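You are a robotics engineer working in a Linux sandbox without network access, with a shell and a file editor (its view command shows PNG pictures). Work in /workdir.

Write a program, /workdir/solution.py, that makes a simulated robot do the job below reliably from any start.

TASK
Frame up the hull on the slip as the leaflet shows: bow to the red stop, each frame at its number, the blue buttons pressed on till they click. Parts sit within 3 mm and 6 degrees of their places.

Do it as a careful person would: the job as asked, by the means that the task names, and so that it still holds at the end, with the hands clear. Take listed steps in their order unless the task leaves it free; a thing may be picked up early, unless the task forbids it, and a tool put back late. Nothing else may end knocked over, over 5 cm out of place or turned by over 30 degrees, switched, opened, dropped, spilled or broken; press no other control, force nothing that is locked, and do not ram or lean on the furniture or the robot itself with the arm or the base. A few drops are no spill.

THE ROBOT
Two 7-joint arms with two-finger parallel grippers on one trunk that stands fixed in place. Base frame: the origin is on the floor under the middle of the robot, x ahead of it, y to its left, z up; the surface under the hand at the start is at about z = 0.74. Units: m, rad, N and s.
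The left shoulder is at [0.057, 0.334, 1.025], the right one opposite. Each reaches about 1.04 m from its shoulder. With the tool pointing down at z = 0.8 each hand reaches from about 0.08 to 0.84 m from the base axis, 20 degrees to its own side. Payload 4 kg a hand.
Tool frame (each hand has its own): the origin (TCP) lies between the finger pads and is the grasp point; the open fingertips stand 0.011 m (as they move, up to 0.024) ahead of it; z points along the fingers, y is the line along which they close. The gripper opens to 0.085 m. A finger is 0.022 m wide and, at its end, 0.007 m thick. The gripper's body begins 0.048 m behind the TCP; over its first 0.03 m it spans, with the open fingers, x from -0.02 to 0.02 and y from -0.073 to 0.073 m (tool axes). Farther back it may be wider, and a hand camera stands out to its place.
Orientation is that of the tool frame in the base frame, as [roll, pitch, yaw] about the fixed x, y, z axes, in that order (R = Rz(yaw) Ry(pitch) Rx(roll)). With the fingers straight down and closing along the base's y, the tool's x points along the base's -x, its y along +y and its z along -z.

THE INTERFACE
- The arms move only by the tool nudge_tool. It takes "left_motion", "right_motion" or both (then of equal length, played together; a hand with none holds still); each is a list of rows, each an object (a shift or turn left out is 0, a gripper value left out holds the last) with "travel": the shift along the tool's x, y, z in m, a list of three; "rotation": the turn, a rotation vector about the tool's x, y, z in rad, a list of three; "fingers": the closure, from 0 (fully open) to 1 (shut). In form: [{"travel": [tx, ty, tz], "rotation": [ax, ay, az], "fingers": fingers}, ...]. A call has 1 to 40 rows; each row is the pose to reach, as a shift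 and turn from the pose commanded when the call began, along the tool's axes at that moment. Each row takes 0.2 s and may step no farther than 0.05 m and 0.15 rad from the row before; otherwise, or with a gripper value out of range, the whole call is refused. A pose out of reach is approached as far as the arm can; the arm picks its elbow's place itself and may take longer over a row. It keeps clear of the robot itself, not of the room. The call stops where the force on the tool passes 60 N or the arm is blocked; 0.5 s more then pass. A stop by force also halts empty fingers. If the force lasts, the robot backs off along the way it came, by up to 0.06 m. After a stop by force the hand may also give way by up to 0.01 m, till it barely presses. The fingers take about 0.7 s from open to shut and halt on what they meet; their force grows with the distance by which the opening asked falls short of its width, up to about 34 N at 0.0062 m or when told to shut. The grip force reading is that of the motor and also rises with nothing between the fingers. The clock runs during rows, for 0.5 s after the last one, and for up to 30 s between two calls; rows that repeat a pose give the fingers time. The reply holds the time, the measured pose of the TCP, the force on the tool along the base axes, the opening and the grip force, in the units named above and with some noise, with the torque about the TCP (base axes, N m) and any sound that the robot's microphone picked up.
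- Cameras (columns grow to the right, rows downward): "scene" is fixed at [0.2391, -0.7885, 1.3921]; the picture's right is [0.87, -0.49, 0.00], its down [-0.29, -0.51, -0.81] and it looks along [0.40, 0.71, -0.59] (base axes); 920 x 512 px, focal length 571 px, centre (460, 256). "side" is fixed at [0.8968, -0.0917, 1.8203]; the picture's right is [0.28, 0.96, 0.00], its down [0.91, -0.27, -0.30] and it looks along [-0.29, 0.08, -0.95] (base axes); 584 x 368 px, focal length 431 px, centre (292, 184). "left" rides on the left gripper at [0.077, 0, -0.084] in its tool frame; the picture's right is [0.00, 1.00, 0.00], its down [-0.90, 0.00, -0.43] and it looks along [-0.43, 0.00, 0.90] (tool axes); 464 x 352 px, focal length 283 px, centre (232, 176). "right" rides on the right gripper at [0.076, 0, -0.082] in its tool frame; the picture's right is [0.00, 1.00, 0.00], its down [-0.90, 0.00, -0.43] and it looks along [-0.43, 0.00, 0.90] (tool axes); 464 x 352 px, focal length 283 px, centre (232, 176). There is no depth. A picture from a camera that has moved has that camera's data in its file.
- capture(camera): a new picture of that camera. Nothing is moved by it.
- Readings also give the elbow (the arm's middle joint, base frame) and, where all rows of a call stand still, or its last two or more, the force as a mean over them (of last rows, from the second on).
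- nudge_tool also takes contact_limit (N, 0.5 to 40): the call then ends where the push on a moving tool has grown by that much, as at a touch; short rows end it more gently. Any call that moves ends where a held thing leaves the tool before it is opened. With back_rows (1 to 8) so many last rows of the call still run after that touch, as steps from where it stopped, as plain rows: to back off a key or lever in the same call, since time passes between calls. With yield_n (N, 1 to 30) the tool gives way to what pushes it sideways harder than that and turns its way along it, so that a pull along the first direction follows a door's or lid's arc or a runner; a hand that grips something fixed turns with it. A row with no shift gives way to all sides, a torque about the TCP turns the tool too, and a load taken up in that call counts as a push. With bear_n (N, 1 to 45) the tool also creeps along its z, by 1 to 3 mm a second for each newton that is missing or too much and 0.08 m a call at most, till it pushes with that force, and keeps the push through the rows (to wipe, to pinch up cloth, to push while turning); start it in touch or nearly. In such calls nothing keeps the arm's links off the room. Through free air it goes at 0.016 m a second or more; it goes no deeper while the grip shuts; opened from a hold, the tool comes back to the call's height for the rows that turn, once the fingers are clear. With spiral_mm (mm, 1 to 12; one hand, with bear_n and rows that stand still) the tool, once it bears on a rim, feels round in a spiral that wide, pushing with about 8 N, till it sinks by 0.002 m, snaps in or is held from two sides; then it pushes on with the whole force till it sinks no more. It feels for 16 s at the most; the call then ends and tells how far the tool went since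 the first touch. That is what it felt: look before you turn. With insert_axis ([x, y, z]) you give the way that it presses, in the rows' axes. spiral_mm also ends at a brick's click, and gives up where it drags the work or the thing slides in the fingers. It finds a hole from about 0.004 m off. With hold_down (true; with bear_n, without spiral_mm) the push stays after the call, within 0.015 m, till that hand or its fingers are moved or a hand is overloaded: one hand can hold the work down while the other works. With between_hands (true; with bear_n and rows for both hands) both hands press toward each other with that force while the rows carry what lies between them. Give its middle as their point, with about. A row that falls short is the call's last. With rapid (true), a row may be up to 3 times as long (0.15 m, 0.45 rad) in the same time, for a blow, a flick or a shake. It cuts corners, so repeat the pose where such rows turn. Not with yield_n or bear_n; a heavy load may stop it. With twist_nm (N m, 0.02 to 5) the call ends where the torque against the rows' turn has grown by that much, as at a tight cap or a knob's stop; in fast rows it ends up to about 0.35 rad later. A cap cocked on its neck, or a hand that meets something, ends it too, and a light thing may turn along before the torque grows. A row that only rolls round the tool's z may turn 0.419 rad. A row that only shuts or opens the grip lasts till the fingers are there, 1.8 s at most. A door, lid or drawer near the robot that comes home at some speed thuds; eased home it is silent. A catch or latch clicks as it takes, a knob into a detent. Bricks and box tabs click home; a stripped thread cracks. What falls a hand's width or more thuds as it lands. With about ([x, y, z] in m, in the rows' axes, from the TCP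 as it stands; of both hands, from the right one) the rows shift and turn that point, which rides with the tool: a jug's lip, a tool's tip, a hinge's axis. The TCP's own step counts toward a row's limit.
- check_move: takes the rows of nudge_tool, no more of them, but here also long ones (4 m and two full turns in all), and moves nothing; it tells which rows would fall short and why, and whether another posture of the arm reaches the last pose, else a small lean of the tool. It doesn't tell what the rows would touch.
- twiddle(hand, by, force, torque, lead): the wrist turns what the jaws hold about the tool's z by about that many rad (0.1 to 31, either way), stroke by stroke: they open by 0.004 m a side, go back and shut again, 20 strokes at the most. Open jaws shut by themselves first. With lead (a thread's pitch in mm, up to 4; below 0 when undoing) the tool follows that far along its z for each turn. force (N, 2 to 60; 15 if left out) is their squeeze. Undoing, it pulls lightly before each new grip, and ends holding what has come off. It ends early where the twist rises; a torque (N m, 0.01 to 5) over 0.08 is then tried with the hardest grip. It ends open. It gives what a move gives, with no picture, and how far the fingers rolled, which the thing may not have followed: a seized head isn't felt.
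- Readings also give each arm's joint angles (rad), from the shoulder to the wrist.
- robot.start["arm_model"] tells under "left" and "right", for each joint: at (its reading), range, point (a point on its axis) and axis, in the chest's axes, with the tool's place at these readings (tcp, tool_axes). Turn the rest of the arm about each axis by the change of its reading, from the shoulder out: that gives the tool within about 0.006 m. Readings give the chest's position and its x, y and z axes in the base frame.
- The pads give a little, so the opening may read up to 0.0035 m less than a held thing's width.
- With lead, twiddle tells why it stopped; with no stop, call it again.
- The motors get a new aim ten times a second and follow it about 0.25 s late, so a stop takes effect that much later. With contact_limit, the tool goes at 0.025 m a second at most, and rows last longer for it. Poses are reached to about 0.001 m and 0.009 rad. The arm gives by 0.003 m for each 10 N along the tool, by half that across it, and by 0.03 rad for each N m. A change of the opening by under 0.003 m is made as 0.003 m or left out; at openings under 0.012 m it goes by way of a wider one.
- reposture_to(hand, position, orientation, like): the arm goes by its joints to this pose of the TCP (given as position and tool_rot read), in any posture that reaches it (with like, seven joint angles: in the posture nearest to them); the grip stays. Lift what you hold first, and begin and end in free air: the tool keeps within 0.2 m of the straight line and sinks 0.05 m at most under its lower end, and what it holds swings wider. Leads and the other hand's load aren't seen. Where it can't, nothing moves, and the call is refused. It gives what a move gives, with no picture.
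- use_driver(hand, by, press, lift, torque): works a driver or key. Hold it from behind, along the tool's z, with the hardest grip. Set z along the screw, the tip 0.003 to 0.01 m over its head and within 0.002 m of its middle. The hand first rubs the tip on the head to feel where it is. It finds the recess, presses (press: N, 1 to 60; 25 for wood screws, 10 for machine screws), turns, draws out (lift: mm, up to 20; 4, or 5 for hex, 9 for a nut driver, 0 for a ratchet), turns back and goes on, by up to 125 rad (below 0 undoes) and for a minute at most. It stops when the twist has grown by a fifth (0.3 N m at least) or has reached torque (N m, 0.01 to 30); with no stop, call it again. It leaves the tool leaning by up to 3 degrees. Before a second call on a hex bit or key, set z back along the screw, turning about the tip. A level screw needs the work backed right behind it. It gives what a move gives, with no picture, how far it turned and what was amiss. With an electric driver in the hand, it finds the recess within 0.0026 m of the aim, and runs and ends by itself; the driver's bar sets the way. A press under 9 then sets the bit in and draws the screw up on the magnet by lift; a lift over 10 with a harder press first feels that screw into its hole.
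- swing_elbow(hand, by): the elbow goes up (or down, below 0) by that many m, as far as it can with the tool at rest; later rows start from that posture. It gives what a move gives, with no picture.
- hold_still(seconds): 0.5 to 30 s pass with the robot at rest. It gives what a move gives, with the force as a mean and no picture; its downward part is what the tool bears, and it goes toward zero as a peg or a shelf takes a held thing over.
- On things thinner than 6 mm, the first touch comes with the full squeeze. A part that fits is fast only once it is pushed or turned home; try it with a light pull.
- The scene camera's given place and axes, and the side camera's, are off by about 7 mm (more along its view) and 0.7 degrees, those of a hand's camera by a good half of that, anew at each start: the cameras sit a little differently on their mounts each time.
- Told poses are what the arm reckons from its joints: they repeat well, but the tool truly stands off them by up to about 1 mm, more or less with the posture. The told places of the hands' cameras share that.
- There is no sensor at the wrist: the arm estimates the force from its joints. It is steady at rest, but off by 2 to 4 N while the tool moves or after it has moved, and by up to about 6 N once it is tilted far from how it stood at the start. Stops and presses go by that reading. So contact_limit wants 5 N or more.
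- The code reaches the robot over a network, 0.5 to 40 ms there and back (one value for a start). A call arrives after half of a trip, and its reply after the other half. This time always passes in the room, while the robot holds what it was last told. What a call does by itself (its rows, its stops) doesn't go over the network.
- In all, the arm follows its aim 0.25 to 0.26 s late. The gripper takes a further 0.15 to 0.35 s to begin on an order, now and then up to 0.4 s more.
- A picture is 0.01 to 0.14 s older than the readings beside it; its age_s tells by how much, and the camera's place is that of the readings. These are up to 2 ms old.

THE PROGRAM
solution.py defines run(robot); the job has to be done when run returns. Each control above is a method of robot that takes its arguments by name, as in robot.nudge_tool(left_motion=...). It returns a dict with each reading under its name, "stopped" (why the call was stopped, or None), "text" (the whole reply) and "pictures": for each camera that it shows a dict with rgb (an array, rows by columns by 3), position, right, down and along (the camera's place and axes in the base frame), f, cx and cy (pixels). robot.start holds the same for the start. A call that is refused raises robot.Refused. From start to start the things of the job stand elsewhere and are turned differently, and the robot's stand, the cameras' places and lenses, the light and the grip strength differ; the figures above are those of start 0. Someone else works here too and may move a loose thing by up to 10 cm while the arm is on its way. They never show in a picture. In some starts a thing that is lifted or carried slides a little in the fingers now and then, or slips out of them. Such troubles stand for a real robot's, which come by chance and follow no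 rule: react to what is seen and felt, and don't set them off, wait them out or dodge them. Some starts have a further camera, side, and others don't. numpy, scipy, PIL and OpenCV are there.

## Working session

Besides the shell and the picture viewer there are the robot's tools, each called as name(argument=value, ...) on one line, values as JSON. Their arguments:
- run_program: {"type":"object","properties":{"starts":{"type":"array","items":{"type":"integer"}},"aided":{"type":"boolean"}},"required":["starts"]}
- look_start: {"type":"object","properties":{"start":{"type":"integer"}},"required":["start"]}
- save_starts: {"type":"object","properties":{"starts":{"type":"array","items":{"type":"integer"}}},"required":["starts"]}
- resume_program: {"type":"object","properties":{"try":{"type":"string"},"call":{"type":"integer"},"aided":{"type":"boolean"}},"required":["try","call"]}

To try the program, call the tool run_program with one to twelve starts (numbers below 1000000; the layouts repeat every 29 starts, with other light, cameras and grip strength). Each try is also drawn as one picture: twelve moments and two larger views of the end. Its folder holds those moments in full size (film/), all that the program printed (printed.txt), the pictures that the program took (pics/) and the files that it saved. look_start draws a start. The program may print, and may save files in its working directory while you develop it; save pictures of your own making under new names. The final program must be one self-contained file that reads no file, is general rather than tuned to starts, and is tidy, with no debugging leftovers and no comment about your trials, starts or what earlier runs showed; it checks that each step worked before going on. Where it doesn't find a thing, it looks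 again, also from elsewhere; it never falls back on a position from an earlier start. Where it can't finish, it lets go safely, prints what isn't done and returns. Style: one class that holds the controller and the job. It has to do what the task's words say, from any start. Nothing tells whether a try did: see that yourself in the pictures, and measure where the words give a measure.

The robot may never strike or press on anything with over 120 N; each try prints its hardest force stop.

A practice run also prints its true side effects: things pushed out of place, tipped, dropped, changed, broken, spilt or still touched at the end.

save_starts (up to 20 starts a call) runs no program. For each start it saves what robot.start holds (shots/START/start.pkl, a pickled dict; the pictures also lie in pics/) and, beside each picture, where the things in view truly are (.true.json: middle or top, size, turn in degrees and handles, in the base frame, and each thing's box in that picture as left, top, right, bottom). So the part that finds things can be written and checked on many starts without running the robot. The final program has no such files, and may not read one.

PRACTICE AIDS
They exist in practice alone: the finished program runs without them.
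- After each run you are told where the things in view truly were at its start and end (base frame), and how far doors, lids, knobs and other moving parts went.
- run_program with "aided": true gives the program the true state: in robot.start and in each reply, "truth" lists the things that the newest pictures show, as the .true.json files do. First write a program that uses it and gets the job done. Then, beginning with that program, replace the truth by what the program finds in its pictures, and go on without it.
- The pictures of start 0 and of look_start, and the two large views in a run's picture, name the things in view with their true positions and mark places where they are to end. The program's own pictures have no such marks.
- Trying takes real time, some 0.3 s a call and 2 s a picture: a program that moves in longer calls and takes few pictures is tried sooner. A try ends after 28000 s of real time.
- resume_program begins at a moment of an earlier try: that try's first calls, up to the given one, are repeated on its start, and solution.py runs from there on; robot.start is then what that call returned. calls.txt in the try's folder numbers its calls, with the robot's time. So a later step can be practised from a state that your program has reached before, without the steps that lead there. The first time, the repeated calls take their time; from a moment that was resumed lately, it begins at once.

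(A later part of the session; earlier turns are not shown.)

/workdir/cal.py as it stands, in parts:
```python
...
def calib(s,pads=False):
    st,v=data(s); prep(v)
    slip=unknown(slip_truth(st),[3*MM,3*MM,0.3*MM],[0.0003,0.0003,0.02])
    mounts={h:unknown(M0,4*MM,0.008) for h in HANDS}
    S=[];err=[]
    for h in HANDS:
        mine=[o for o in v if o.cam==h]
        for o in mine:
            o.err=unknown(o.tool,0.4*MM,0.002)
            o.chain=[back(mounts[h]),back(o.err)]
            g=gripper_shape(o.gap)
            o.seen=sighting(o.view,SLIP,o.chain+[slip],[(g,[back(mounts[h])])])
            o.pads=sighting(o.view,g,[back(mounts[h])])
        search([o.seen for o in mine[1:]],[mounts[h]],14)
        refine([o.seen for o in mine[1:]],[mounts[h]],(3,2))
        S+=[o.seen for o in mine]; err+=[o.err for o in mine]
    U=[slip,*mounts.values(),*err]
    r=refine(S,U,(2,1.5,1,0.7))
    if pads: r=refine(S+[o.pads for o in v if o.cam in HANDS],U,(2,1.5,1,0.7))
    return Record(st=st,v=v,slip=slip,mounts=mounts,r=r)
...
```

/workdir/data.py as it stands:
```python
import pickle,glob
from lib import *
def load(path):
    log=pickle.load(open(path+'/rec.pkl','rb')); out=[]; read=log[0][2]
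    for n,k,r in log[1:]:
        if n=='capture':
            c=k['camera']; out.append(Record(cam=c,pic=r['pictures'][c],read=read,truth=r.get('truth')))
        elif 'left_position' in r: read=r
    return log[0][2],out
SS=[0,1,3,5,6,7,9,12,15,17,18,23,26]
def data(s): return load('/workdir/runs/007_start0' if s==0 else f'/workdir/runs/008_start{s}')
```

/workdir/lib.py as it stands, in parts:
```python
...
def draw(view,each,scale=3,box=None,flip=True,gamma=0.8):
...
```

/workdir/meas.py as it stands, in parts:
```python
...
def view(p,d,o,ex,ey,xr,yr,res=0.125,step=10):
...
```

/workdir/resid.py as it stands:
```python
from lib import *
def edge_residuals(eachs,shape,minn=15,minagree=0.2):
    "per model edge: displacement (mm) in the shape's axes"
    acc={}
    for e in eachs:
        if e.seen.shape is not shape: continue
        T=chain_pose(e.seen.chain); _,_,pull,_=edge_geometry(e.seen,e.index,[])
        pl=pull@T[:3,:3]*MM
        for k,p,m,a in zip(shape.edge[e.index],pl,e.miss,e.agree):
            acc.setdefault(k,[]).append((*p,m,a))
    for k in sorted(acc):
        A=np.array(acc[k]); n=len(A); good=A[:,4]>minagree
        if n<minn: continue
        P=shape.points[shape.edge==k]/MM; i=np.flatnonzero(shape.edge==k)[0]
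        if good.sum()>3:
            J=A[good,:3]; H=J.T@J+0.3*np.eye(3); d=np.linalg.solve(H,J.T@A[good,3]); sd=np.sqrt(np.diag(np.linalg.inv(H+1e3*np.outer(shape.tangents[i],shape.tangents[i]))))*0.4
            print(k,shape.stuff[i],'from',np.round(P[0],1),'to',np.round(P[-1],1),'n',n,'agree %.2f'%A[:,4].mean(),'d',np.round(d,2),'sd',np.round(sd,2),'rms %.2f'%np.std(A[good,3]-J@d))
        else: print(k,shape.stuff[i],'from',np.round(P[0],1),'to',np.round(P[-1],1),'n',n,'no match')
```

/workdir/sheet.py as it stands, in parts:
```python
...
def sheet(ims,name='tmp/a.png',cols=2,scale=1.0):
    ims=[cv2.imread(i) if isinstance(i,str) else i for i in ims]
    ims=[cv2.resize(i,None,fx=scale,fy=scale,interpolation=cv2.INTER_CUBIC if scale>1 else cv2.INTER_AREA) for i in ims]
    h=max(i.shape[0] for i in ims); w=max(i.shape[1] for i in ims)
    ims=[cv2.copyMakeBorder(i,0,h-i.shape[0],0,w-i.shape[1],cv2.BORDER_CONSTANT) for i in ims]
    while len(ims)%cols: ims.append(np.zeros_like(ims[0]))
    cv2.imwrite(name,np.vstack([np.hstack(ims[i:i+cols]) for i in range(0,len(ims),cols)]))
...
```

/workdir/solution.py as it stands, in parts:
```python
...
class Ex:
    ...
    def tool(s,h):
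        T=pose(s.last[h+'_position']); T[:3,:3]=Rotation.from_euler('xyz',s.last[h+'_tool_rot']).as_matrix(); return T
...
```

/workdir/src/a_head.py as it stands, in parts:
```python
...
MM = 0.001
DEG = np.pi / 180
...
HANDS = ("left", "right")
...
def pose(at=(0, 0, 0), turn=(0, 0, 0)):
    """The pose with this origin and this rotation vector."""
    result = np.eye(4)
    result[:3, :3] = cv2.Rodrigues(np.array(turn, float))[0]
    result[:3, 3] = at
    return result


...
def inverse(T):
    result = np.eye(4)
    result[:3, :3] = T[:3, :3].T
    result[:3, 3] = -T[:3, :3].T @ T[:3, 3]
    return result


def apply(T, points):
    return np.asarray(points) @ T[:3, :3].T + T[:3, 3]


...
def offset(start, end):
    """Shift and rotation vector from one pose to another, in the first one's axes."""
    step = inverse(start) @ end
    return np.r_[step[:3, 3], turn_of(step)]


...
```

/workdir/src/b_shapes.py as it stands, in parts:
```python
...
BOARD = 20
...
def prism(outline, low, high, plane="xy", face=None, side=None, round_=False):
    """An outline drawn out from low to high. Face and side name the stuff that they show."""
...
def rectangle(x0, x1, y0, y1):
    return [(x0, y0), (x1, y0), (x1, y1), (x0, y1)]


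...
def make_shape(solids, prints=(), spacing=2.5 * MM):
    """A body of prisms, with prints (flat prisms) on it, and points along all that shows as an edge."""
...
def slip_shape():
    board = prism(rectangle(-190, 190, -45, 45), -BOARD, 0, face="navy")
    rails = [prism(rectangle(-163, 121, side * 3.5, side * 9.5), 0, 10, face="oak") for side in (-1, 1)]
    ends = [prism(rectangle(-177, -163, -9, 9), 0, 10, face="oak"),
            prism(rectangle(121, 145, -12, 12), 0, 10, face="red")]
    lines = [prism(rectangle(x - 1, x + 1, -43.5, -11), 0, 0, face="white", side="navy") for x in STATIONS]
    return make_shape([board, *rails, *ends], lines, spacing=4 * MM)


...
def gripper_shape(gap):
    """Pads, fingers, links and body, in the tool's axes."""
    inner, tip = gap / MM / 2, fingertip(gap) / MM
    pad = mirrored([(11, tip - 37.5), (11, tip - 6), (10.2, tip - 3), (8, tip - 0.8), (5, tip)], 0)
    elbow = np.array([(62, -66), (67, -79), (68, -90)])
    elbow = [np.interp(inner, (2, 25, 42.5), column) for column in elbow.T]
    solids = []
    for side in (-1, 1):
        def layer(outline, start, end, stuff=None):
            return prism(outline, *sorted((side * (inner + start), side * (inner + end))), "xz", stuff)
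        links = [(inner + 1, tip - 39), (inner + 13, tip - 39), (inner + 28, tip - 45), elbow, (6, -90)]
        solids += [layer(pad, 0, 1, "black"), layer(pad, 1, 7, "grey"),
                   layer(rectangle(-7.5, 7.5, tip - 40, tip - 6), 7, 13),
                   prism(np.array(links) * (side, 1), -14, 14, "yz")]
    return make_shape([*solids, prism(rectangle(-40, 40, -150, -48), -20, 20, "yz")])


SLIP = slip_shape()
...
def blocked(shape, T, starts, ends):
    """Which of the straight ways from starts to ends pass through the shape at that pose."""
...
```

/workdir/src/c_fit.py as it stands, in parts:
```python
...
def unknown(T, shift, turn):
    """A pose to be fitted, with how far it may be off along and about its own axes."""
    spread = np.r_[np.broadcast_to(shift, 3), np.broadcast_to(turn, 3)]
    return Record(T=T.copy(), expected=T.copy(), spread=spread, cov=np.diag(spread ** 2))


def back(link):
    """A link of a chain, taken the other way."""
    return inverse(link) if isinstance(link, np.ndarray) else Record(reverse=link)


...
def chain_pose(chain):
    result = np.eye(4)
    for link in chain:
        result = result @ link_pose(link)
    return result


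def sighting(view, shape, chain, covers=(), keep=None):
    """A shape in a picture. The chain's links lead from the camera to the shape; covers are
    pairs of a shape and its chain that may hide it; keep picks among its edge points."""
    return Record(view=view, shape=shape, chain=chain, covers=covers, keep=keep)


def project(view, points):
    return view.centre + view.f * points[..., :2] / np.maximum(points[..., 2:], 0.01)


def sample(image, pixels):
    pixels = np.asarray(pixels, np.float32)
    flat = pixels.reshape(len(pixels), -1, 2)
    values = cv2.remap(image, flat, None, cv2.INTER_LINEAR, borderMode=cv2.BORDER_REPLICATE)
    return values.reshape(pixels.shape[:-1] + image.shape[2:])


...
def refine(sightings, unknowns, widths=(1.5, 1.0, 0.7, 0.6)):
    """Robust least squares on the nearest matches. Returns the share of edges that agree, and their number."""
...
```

```bash
cd /workdir && python - <<'E'
import re
s=open('src/b_shapes.py').read()
s=s.replace('''board = prism(rectangle(-190, 190, -45, 45), -BOARD, 0, face="navy")''','''board = prism(rectangle(-190, 190, -44.8, 44.8), -BOARD + 3, 0, face="navy")''')
s=s.replace("side * 3.5, side * 9.5), 0, 10","side * 3.3, side * 9.5), 0, 10").replace("rectangle(-177, -163, -9, 9)","rectangle(-176.4, -163, -9, 9)").replace("rectangle(121, 145, -12, 12), 0, 10","rectangle(121, 144.5, -12, 12), 0, 8.2")
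open('src/b_shapes.py','w').write(s)
E
cat > t4.py <<'E'
from cal import *
from resid import *
cs=[calib(s) for s in SS]
E=[e for c in cs for e in c.r.each]
edge_residuals(E,SLIP,2000)
for g in (0.085,0.03,0.018):
    print(g)
    G=gripper_shape(g); E=[]
    for c in cs:
        for o in c.v:
            if o.cam in HANDS and abs(o.gap-g)<0.002:
                u=unknown(np.eye(4),1e-6,1e-6)
                r=refine([sighting(o.view,gripper_shape(o.gap),[back(c.mounts[o.cam]),u])],[u],(1.5,))
                for e in r.each: e.seen.shape=G if len(G.points)==len(e.seen.shape.points) else None
                E+=r.each
    edge_residuals(E,G,60,0.05) if g==0.018 else None
c=cs[7]; ims=[]
for c in (cs[7],cs[2]):
  for i in (2,3,4):
    o=c.v[i]; u=unknown(np.eye(4),1e-6,1e-6); r=refine([sighting(o.view,gripper_shape(o.gap),[back(c.mounts[o.cam]),u])],[u],(1.5,))
    ims.append(draw(o.view,r.each,4,(140,190,300,330) if i>2 else (60,190,220,330),gamma=0.55))
sheet(ims,cols=3)
E
python t4.py | cut -c1-190
```

```text
0 ['navy' 'navy'] from [-188.   -44.8  -17. ] to [188.  -44.8 -17. ] n 3090 agree 0.73 d [-0.   -0.27  0.12] sd [0.01 0.03 0.19] rms 0.21
1 ['navy' 'navy'] from [-188.   -44.8    0. ] to [188.  -44.8   0. ] n 8822 agree 0.63 d [-0.    0.22 -0.45] sd [0.01 0.01 0.02] rms 0.47
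6 ['navy' 'navy'] from [188.   44.8 -17. ] to [-188.    44.8  -17. ] n 2460 agree 0.56 d [-0.    0.67  2.53] sd [0.01 0.03 0.19] rms 0.25
7 ['navy' 'navy'] from [188.   44.8   0. ] to [-188.    44.8    0. ] n 8429 agree 0.65 d [-0.   -0.18  0.08] sd [0.01 0.   0.02] rms 0.40
13 ['oak' 'oak'] from [-161.    -9.5   10. ] to [119.   -9.5  10. ] n 6412 agree 0.87 d [ 0.    0.03 -0.24] sd [0.01 0.   0.02] rms 0.20
19 ['oak' 'oak'] from [119.   -3.3  10. ] to [-161.    -3.3   10. ] n 6237 agree 0.83 d [0.   0.01 0.44] sd [0.01 0.   0.02] rms 0.36
25 ['oak' 'oak'] from [-161.     3.3   10. ] to [119.    3.3  10. ] n 6144 agree 0.80 d [-0.   -0.1   0.22] sd [0.01 0.   0.02] rms 0.47
31 ['oak' 'oak'] from [119.    9.5  10. ] to [-161.     9.5   10. ] n 6173 agree 0.87 d [ 0.    0.   -0.17] sd [0.01 0.   0.02] rms 0.18
0.085
0.03
0.018
0 ['black' 'black'] from [ 11.   10.  -12.2] to [11.  10.  16.7] n 307 agree 0.34 d [ 2.05 -0.04 -0.  ] sd [0.25 0.04 0.01] rms 1.19
1 ['black' 'black'] from [ 11.    9.  -12.2] to [11.   9.  16.7] n 312 agree 0.44 d [ 0.42 -0.07  0.  ] sd [0.25 0.04 0.01] rms 0.91
9 ['black' 'black'] from [ 3.8  9.  24. ] to [-3.8  9.  24. ] n 104 agree 0.74 d [0.   0.26 1.36] sd [0.01 0.05 0.56] rms 0.57
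17 ['black' 'black'] from [-11.    9.   16.7] to [-11.    9.  -12.2] n 312 agree 0.70 d [-2.26  0.36  0.  ] sd [0.34 0.04 0.01] rms 0.68
19 ['black' 'black'] from [ -9.6   9.  -13.5] to [  9.6   9.  -13.5] n 208 agree 0.54 d [0.   0.05 0.93] sd [0.01 0.04 0.27] rms 0.92
20 ['grey' 'grey'] from [ 11.   16.  -12.2] to [11.  16.  16.7] n 290 agree 0.54 d [-1.16  0.05  0.  ] sd [0.25 0.06 0.01] rms 0.79
21 ['grey' 'grey'] from [ 11.   10.  -12.2] to [11.  10.  16.7] n 312 agree 0.34 d [ 2.16 -0.06 -0.  ] sd [0.24 0.04 0.01] rms 1.20
48 ['grey' 'grey'] from [ -9.6  10.  -13.5] to [  9.6  10.  -13.5] n 208 agree 0.29 d [ 0.  -0.4 -3.9] sd [0.01 0.04 0.29] rms 1.12
50 ['black' 'black'] from [ 11.   -9.  -12.2] to [11.  -9.  16.7] n 312 agree 0.55 d [0.9  0.11 0.  ] sd [0.25 0.03 0.01] rms 0.89
51 ['black' 'black'] from [ 11.  -10.  -12.2] to [ 11.  -10.   16.7] n 308 agree 0.31 d [-2.6  -0.69  0.  ] sd [0.25 0.04 0.01] rms 1.15
58 ['black' 'black'] from [ 3.8 -9.  24. ] to [-3.8 -9.  24. ] n 104 agree 0.74 d [ 0.   -0.06 -0.21] sd [0.01 0.05 0.57] rms 0.62
66 ['black' 'black'] from [-11.   -9.   16.7] to [-11.   -9.  -12.2] n 312 agree 0.70 d [ 0.38 -0.13 -0.  ] sd [0.34 0.03 0.01] rms 0.64
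68 ['black' 'black'] from [ -9.6  -9.  -13.5] to [  9.6  -9.  -13.5] n 208 agree 0.58 d [ 0.    0.11 -0.62] sd [0.01 0.04 0.29] rms 0.94
70 ['grey' 'grey'] from [ 11.  -10.  -12.2] to [ 11.  -10.   16.7] n 312 agree 0.31 d [-2.33 -0.65  0.  ] sd [0.25 0.04 0.01] rms 1.17
71 ['grey' 'grey'] from [ 11.  -16.  -12.2] to [ 11.  -16.   16.7] n 290 agree 0.55 d [ 0.19  0.3  -0.  ] sd [0.25 0.06 0.01] rms 0.69
97 ['grey' 'grey'] from [ -9.6 -10.  -13.5] to [  9.6 -10.  -13.5] n 208 agree 0.28 d [-0.   -0.33  0.98] sd [0.01 0.04 0.29] rms 1.27
```

View /workdir/tmp/a.png

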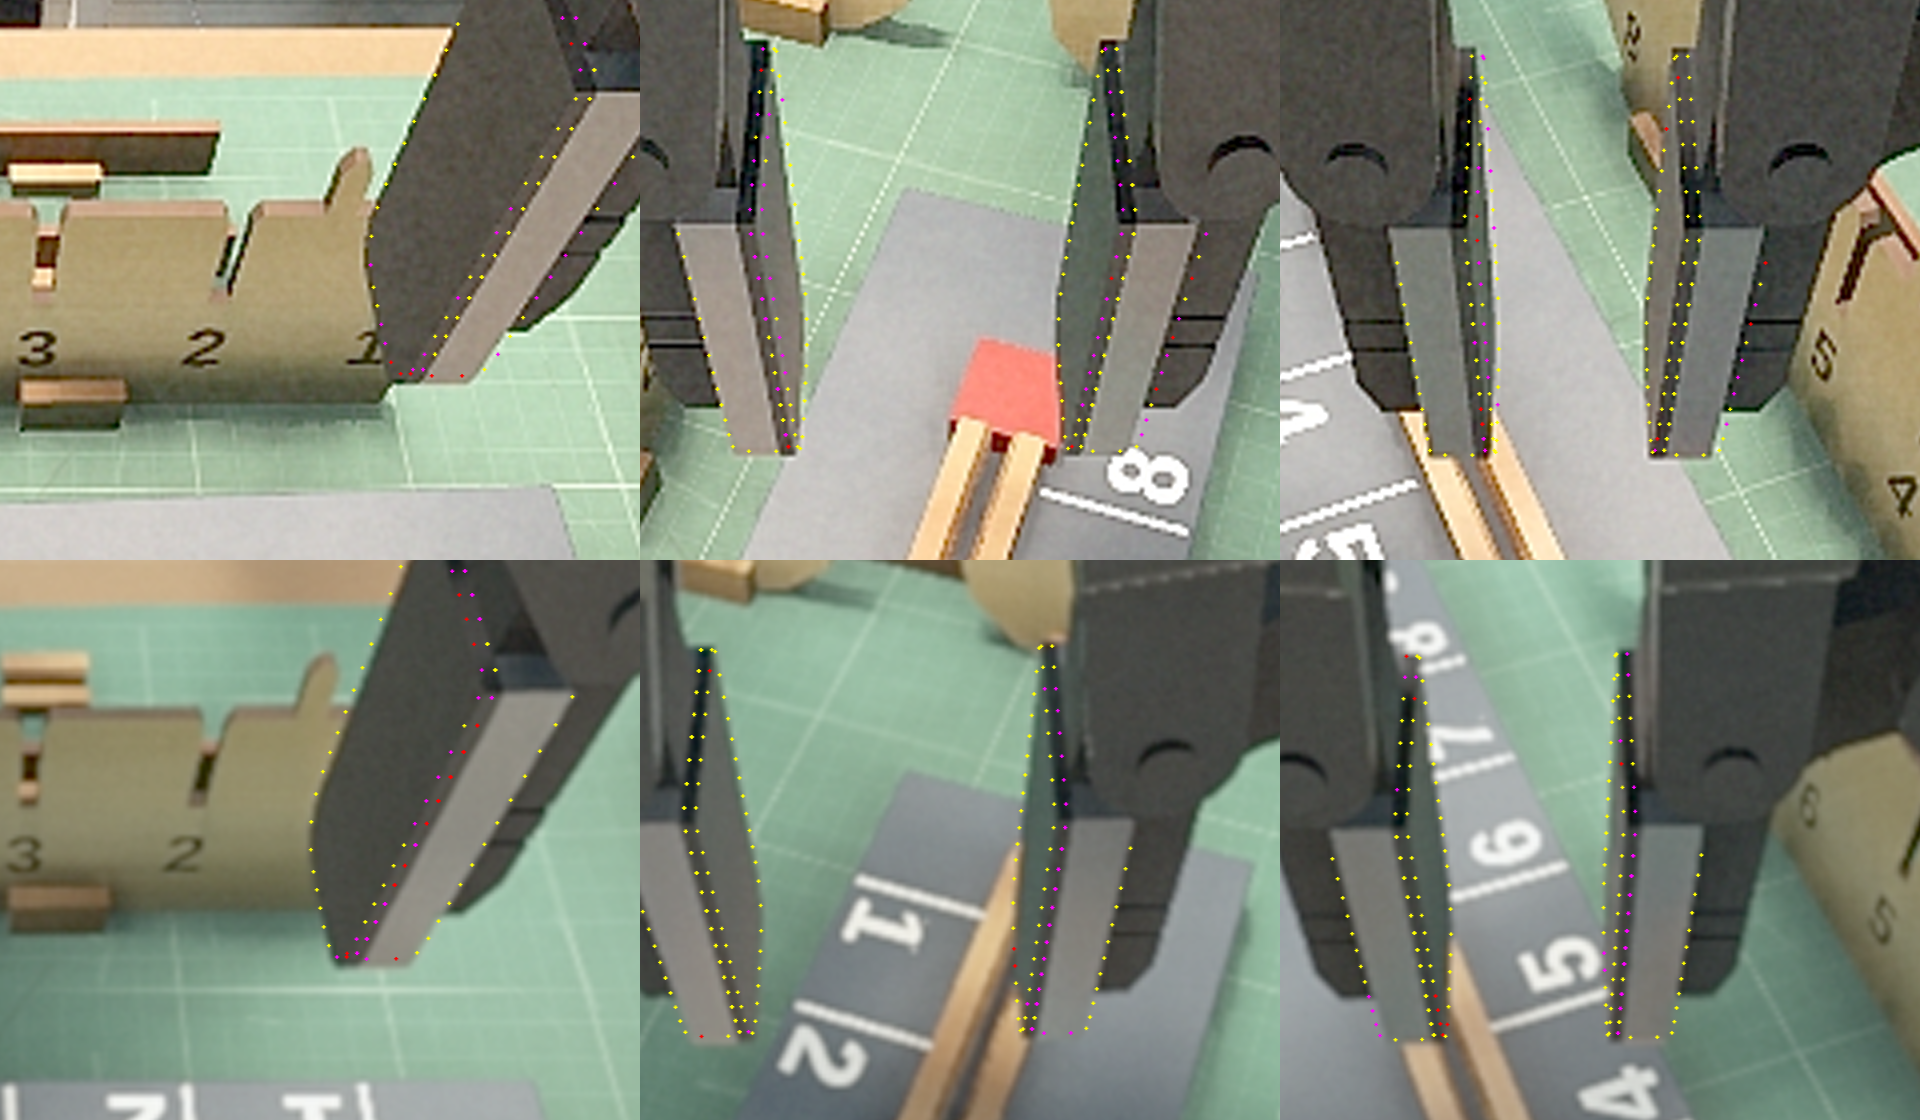

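```bash
cd /workdir && python - <<'E'
s=open('src/b_shapes.py').read()
s=s.replace('layer(pad, 0, 1, "black"), layer(pad, 1, 7, "grey")','layer(pad, 0, 1.6, "black"), layer(pad, 1.6, 7, "grey")')
s=s.replace("-BOARD + 3, 0","-BOARD + 4, 0")
s=s.replace('''    return make_shape([*solids, prism(rectangle(-40, 40, -150, -48), -20, 20, "yz")])
''','''    shape = make_shape([*solids, prism(rectangle(-40, 40, -150, -48), -20, 20, "yz")])
    x, y, z = shape.points.T / MM
    shape.plain = np.where(shape.stuff[:, 0] == "grey", x > 10.5, (np.abs(y) < inner + 0.1) & (x < 5) & (z > tip - 37))
    return shape
''')
open('src/b_shapes.py','w').write(s)
s=open('cal.py').read()
s=s.replace("o.pads=sighting(o.view,g,[back(mounts[h])])","o.pads=sighting(o.view,g,[back(mounts[h])],keep=g.plain)")
open('cal.py','w').write(s)
E
cat > t4.py <<'E'
from cal import *
from resid import *
c0=[calib(s) for s in SS]
cs=[calib(s,True) for s in SS]
D=np.array([offset(inverse(a.mounts[h].T)@pose([0,0,0.015]),inverse(b.mounts[h].T)@pose([0,0,0.015])) for a,b in zip(c0,cs) for h in HANDS])*1e3
print(D.mean(0),D.std(0))
for g in (0.085,0.03,0.018):
    print(g)
    G=gripper_shape(g); E=[]
    for c in cs:
        for e in c.r.each:
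            if e.seen.shape is not SLIP and abs(abs(e.seen.shape.points[:,1]).min()*2-g)<0.002 and len(G.points)==len(e.seen.shape.points):
                e.seen.shape=G; E.append(e)
    edge_residuals(E,G,20,0.05) if g!=0.03 else None
E
python t4.py | cut -c1-190 | awk '{ $2="";$3=""; print }'
```

```text
[-0.05   -0.529 -0.21 0.375] [0.152 0.228 0.37 1.169 0.941 1.482]
0.085  
9   from [ 3.8 42.5 10. ] to [-3.8 42.5 10. ] n 312 agree 0.88 d [0. 0.05 0.05] sd [0.01 0.11 0.24] rms 0.15
11   from [-6.5 42.5 9.6] to [-6.5 42.5 9.6] n 78 agree 0.85 d [-0.11 0.05 0.4 ] sd [0.12 0.18 0.46] rms 0.15
13   from [-9.1 42.5 8.1] to [-9.1 42.5 8.1] n 78 agree 0.84 d [-0.07 -0.05 0.07] sd [0.38 0.18 0.38] rms 0.16
15   from [-10.6 42.5 5.5] to [-10.6 42.5 5.5] n 78 agree 0.86 d [-0.02 0.09 0.01] sd [0.49 0.2 0.13] rms 0.19
17   from [-11. 42.5 2.7] to [-11. 42.5 -26.1] n 858 agree 0.68 d [-0.16 0.3 -0. ] sd [0.17 0.08 0.01] rms 0.31
20   from [ 11. 49.5 -26.1] to [11. 49.5 2.7] n 936 agree 0.74 d [-0.15 -0.07 -0. ] sd [0.1 0.07 0.01] rms 0.22
21   from [ 11. 44.1 -26.1] to [11. 44.1 2.7] n 936 agree 0.82 d [ 0.14 -0.04 0. ] sd [0.1 0.07 0.01] rms 0.12
23   from [10.6 49.5 5.5] to [10.6 49.5 5.5] n 78 agree 0.80 d [ 0.23 -0.31 0.06] sd [0.23 0.29 0.06] rms 0.13
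24   from [10.6 44.1 5.5] to [10.6 44.1 5.5] n 78 agree 0.63 d [ 0.66 -0.33 0.18] sd [0.23 0.26 0.06] rms 0.14
58   from [ 3.8 -42.5 10. ] to [ -3.8 -42.5 10. ] n 312 agree 0.80 d [ 0. 0.03 -0.08] sd [0.01 0.12 0.28] rms 0.17
60   from [ -6.5 -42.5 9.6] to [ -6.5 -42.5 9.6] n 78 agree 0.80 d [-0.02 0.08 0.06] sd [0.13 0.19 0.5 ] rms 0.13
62   from [ -9.1 -42.5 8.1] to [ -9.1 -42.5 8.1] n 78 agree 0.80 d [-0.22 -0.01 0.22] sd [0.39 0.19 0.39] rms 0.14
64   from [-10.6 -42.5 5.5] to [-10.6 -42.5 5.5] n 78 agree 0.82 d [-0.15 -0.11 0.04] sd [0.51 0.21 0.14] rms 0.20
66   from [-11. -42.5 2.7] to [-11. -42.5 -26.1] n 858 agree 0.68 d [-0.37 -0.37 0. ] sd [0.17 0.08 0.01] rms 0.27
70   from [ 11. -44.1 -26.1] to [ 11. -44.1 2.7] n 936 agree 0.82 d [ 0.1 -0. -0. ] sd [0.1 0.07 0.01] rms 0.13
71   from [ 11. -49.5 -26.1] to [ 11. -49.5 2.7] n 936 agree 0.75 d [-0.21 0.01 -0. ] sd [0.1 0.08 0.01] rms 0.21
73   from [ 10.6 -44.1 5.5] to [ 10.6 -44.1 5.5] n 78 agree 0.62 d [0.39 0. 0.1 ] sd [0.23 0.26 0.06] rms 0.17
74   from [ 10.6 -49.5 5.5] to [ 10.6 -49.5 5.5] n 78 agree 0.72 d [0.05 0.03 0.01] sd [0.22 0.28 0.06] rms 0.31
0.03  
0.018  
9   from [ 3.8 9. 24. ] to [-3.8 9. 24. ] n 104 agree 0.77 d [0. 0.31 1.44] sd [0.01 0.05 0.56] rms 0.39
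11   from [-6.5 9. 23.6] to [-6.5 9. 23.6] n 26 agree 0.78 d [-0.02 0.18 0.08] sd [0.18 0.06 0.67] rms 0.27
13   from [-9.1 9. 22.1] to [-9.1 9. 22.1] n 26 agree 0.81 d [-0.15 0.15 0.15] sd [0.49 0.06 0.49] rms 0.25
15   from [-10.6 9. 19.5] to [-10.6 9. 19.5] n 26 agree 0.82 d [-0.41 0.13 0.11] sd [0.66 0.07 0.18] rms 0.38
17   from [-11. 9. 16.7] to [-11. 9. -12.2] n 312 agree 0.79 d [-1.79 0.33 0. ] sd [0.34 0.04 0.01] rms 0.35
20   from [ 11. 16. -12.2] to [11. 16. 16.7] n 290 agree 0.60 d [-1.21 0.07 0. ] sd [0.24 0.06 0.01] rms 0.50
21   from [ 11. 10.6 -12.2] to [11. 10.6 16.7] n 308 agree 0.76 d [-1.15 0.18 0. ] sd [0.24 0.04 0.01] rms 0.20
23   from [10.6 16. 19.5] to [10.6 16. 19.5] n 26 agree 0.56 d [-1.79 0.68 -0.48] sd [0.42 0.19 0.11] rms 0.68
24   from [10.6 10.6 19.5] to [10.6 10.6 19.5] n 26 agree 0.77 d [0. 0.06 0. ] sd [0.43 0.14 0.12] rms 0.27
58   from [ 3.8 -9. 24. ] to [-3.8 -9. 24. ] n 104 agree 0.75 d [ 0. -0.07 -0.77] sd [0.01 0.05 0.58] rms 0.56
60   from [-6.5 -9. 23.6] to [-6.5 -9. 23.6] n 26 agree 0.80 d [ 0.08 -0.12 -0.31] sd [0.18 0.06 0.67] rms 0.23
62   from [-9.1 -9. 22.1] to [-9.1 -9. 22.1] n 26 agree 0.80 d [ 0.21 -0.11 -0.21] sd [0.49 0.06 0.49] rms 0.25
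64   from [-10.6 -9. 19.5] to [-10.6 -9. 19.5] n 26 agree 0.81 d [ 0.26 -0.1 -0.07] sd [0.66 0.06 0.18] rms 0.23
66   from [-11. -9. 16.7] to [-11. -9. -12.2] n 312 agree 0.77 d [ 1.54 -0.01 -0. ] sd [0.34 0.04 0.01] rms 0.28
70   from [ 11. -10.6 -12.2] to [ 11. -10.6 16.7] n 308 agree 0.76 d [1.27 0.2 0. ] sd [0.25 0.04 0.01] rms 0.18
71   from [ 11. -16. -12.2] to [ 11. -16. 16.7] n 290 agree 0.61 d [ 1.03 0.51 -0. ] sd [0.25 0.06 0.01] rms 0.31
73   from [ 10.6 -10.6 19.5] to [ 10.6 -10.6 19.5] n 26 agree 0.77 d [0.34 0.06 0.09] sd [0.43 0.13 0.12] rms 0.18
74   from [ 10.6 -16. 19.5] to [ 10.6 -16. 19.5] n 26 agree 0.61 d [0.22 0.43 0.06] sd [0.41 0.18 0.11] rms 0.19
```

```bash
cd /workdir && cat > t5.py <<'E'
from cal import *
def tpose(t):
    return pose(t['centre'],[0,0,t['yaw']*DEG])
acc={}
for s in SS:
    c=calib(s,True); pickle.dump(c,open(f'tmp/cal{s}.pkl','wb'))
    T=c.st['truth']; get=lambda n:[t for t in T if t['name']==n]
    S=c.slip.T; K=tpose(get('keel')[0])
    pts={'navy':apply(S,np.array([[x,28,0] for x in range(-170,170,10)])*MM),
     'oak':apply(S,np.array([[x,y,10] for x in range(-150,110,10) for y in(-6.5,6.5)])*MM),
     'red':apply(S,np.array([[x,y,8] for x in (128,138) for y in(-6,6)])*MM),
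     'mat':np.array([[K[0,3]+0.05,K[1,3]+y,0.748] for y in np.linspace(-0.2,0.2,30)]),
     'table':np.array([[K[0,3]+x,K[1,3]+y,0.74] for y in (0.46,0.5,0.55) for x in (0,0.05,0.1)]),
     'ply':apply(K,np.array([[x,2,0] for x in range(-141,110,38)])*MM),
     'deck':apply(tpose(get('aft deck')[0]),np.array([[x,y,-5] for x in (-60,-40,40,60) for y in (-25,25)])*MM),
     'blue':np.array([t['centre'] for t in get('deck button')])+[0,0,0.003],
     'walnut':np.vstack([apply(tpose(t),np.array([[x,0,0] for x in (-110,-50,0,50,110)])*MM) for t in get('stringer')]),
     'burnt':apply(K,np.array([[x,0,24.5] for x in (-103,-65,49,87,140)])*MM)}
    for o in c.v:
        if o.cam not in HANDS: continue
        C=chain_pose(o.chain)
        for n,P in pts.items():
            if n in('ply','walnut','burnt') and not (o.tool[2,3]<0.95 and o.gap>0.08): continue
            p=apply(C,P); px=project(o.view,p); ok=(px>3).all(1)&(px<o.view.size-4).all(1)&~blocked(gripper_shape(o.gap),inverse(c.mounts[o.cam].T),p,np.zeros(3))
            if ok.any(): acc.setdefault(n,[]).append(np.median(sample(o.view.rgb,px[ok]),0))
for n,v in acc.items():
    v=np.array(v); L=np.log(v+8); f=np.c_[L[:,0]-L[:,1],L[:,2]-L[:,1],v.max(1)]
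    print(n,len(v),np.median(v,0),' | '.join(str(np.round(np.percentile(f[:,k],[2,10,50,90,98]),2)) for k in range(3)))
E
python t5.py
```

```text
navy 130 [ 95.785 100.655 105.118] [-0.11 -0.09 -0.06 -0.01  0.03] | [-0.04  0.01  0.04  0.09  0.11] | [ 63.61  79.72 105.12 149.09 167.15]
oak 130 [202.288 154.496 100.076] [0.17 0.2  0.26 0.34 0.37] | [-0.51 -0.47 -0.4  -0.31 -0.27] | [148.22 172.11 202.29 244.83 254.86]
mat 130 [ 92.688 127.537 102.61 ] [-0.42 -0.39 -0.34 -0.19  0.03] | [-0.27 -0.25 -0.21 -0.13 -0.03] | [ 92.46 102.61 127.68 165.66 173.83]
table 16 [146.047 110.967  74.625] [0.22 0.23 0.26 0.3  0.3 ] | [-0.43 -0.41 -0.36 -0.31 -0.29] | [122.62 125.68 146.05 193.77 215.82]
red 72 [194.328  69.272  60.259] [0.46 0.66 0.93 1.14 1.26] | [-0.19 -0.16 -0.11 -0.05 -0.02] | [142.8  157.83 194.33 250.5  254.58]
ply 26 [88.311 82.712 50.028] [-0.02  0.    0.04  0.1   0.15] | [-0.51 -0.5  -0.45 -0.39 -0.37] | [ 62.08  67.18  88.31 113.91 125.61]
walnut 26 [69.508 61.326 34.6  ] [-0.05 -0.01  0.07  0.2   0.31] | [-0.53 -0.52 -0.48 -0.26 -0.21] | [ 19.55  22.99  69.51  92.27 106.6 ]
burnt 26 [99.643 80.077 51.44 ] [0.12 0.14 0.22 0.25 0.32] | [-0.5  -0.41 -0.37 -0.29 -0.27] | [ 69.44  83.14  99.64 136.01 151.63]
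deck 45 [235.992 213.643 161.41 ] [0.   0.   0.1  0.14 0.15] | [-0.34 -0.32 -0.25 -0.14 -0.09] | [204.17 214.34 235.99 254.84 255.  ]
blue 21 [121.781 153.369 199.229] [-0.3  -0.24 -0.18 -0.13 -0.1 ] | [0.22 0.23 0.29 0.35 0.41] | [155.15 170.62 199.23 231.91 254.38]
```

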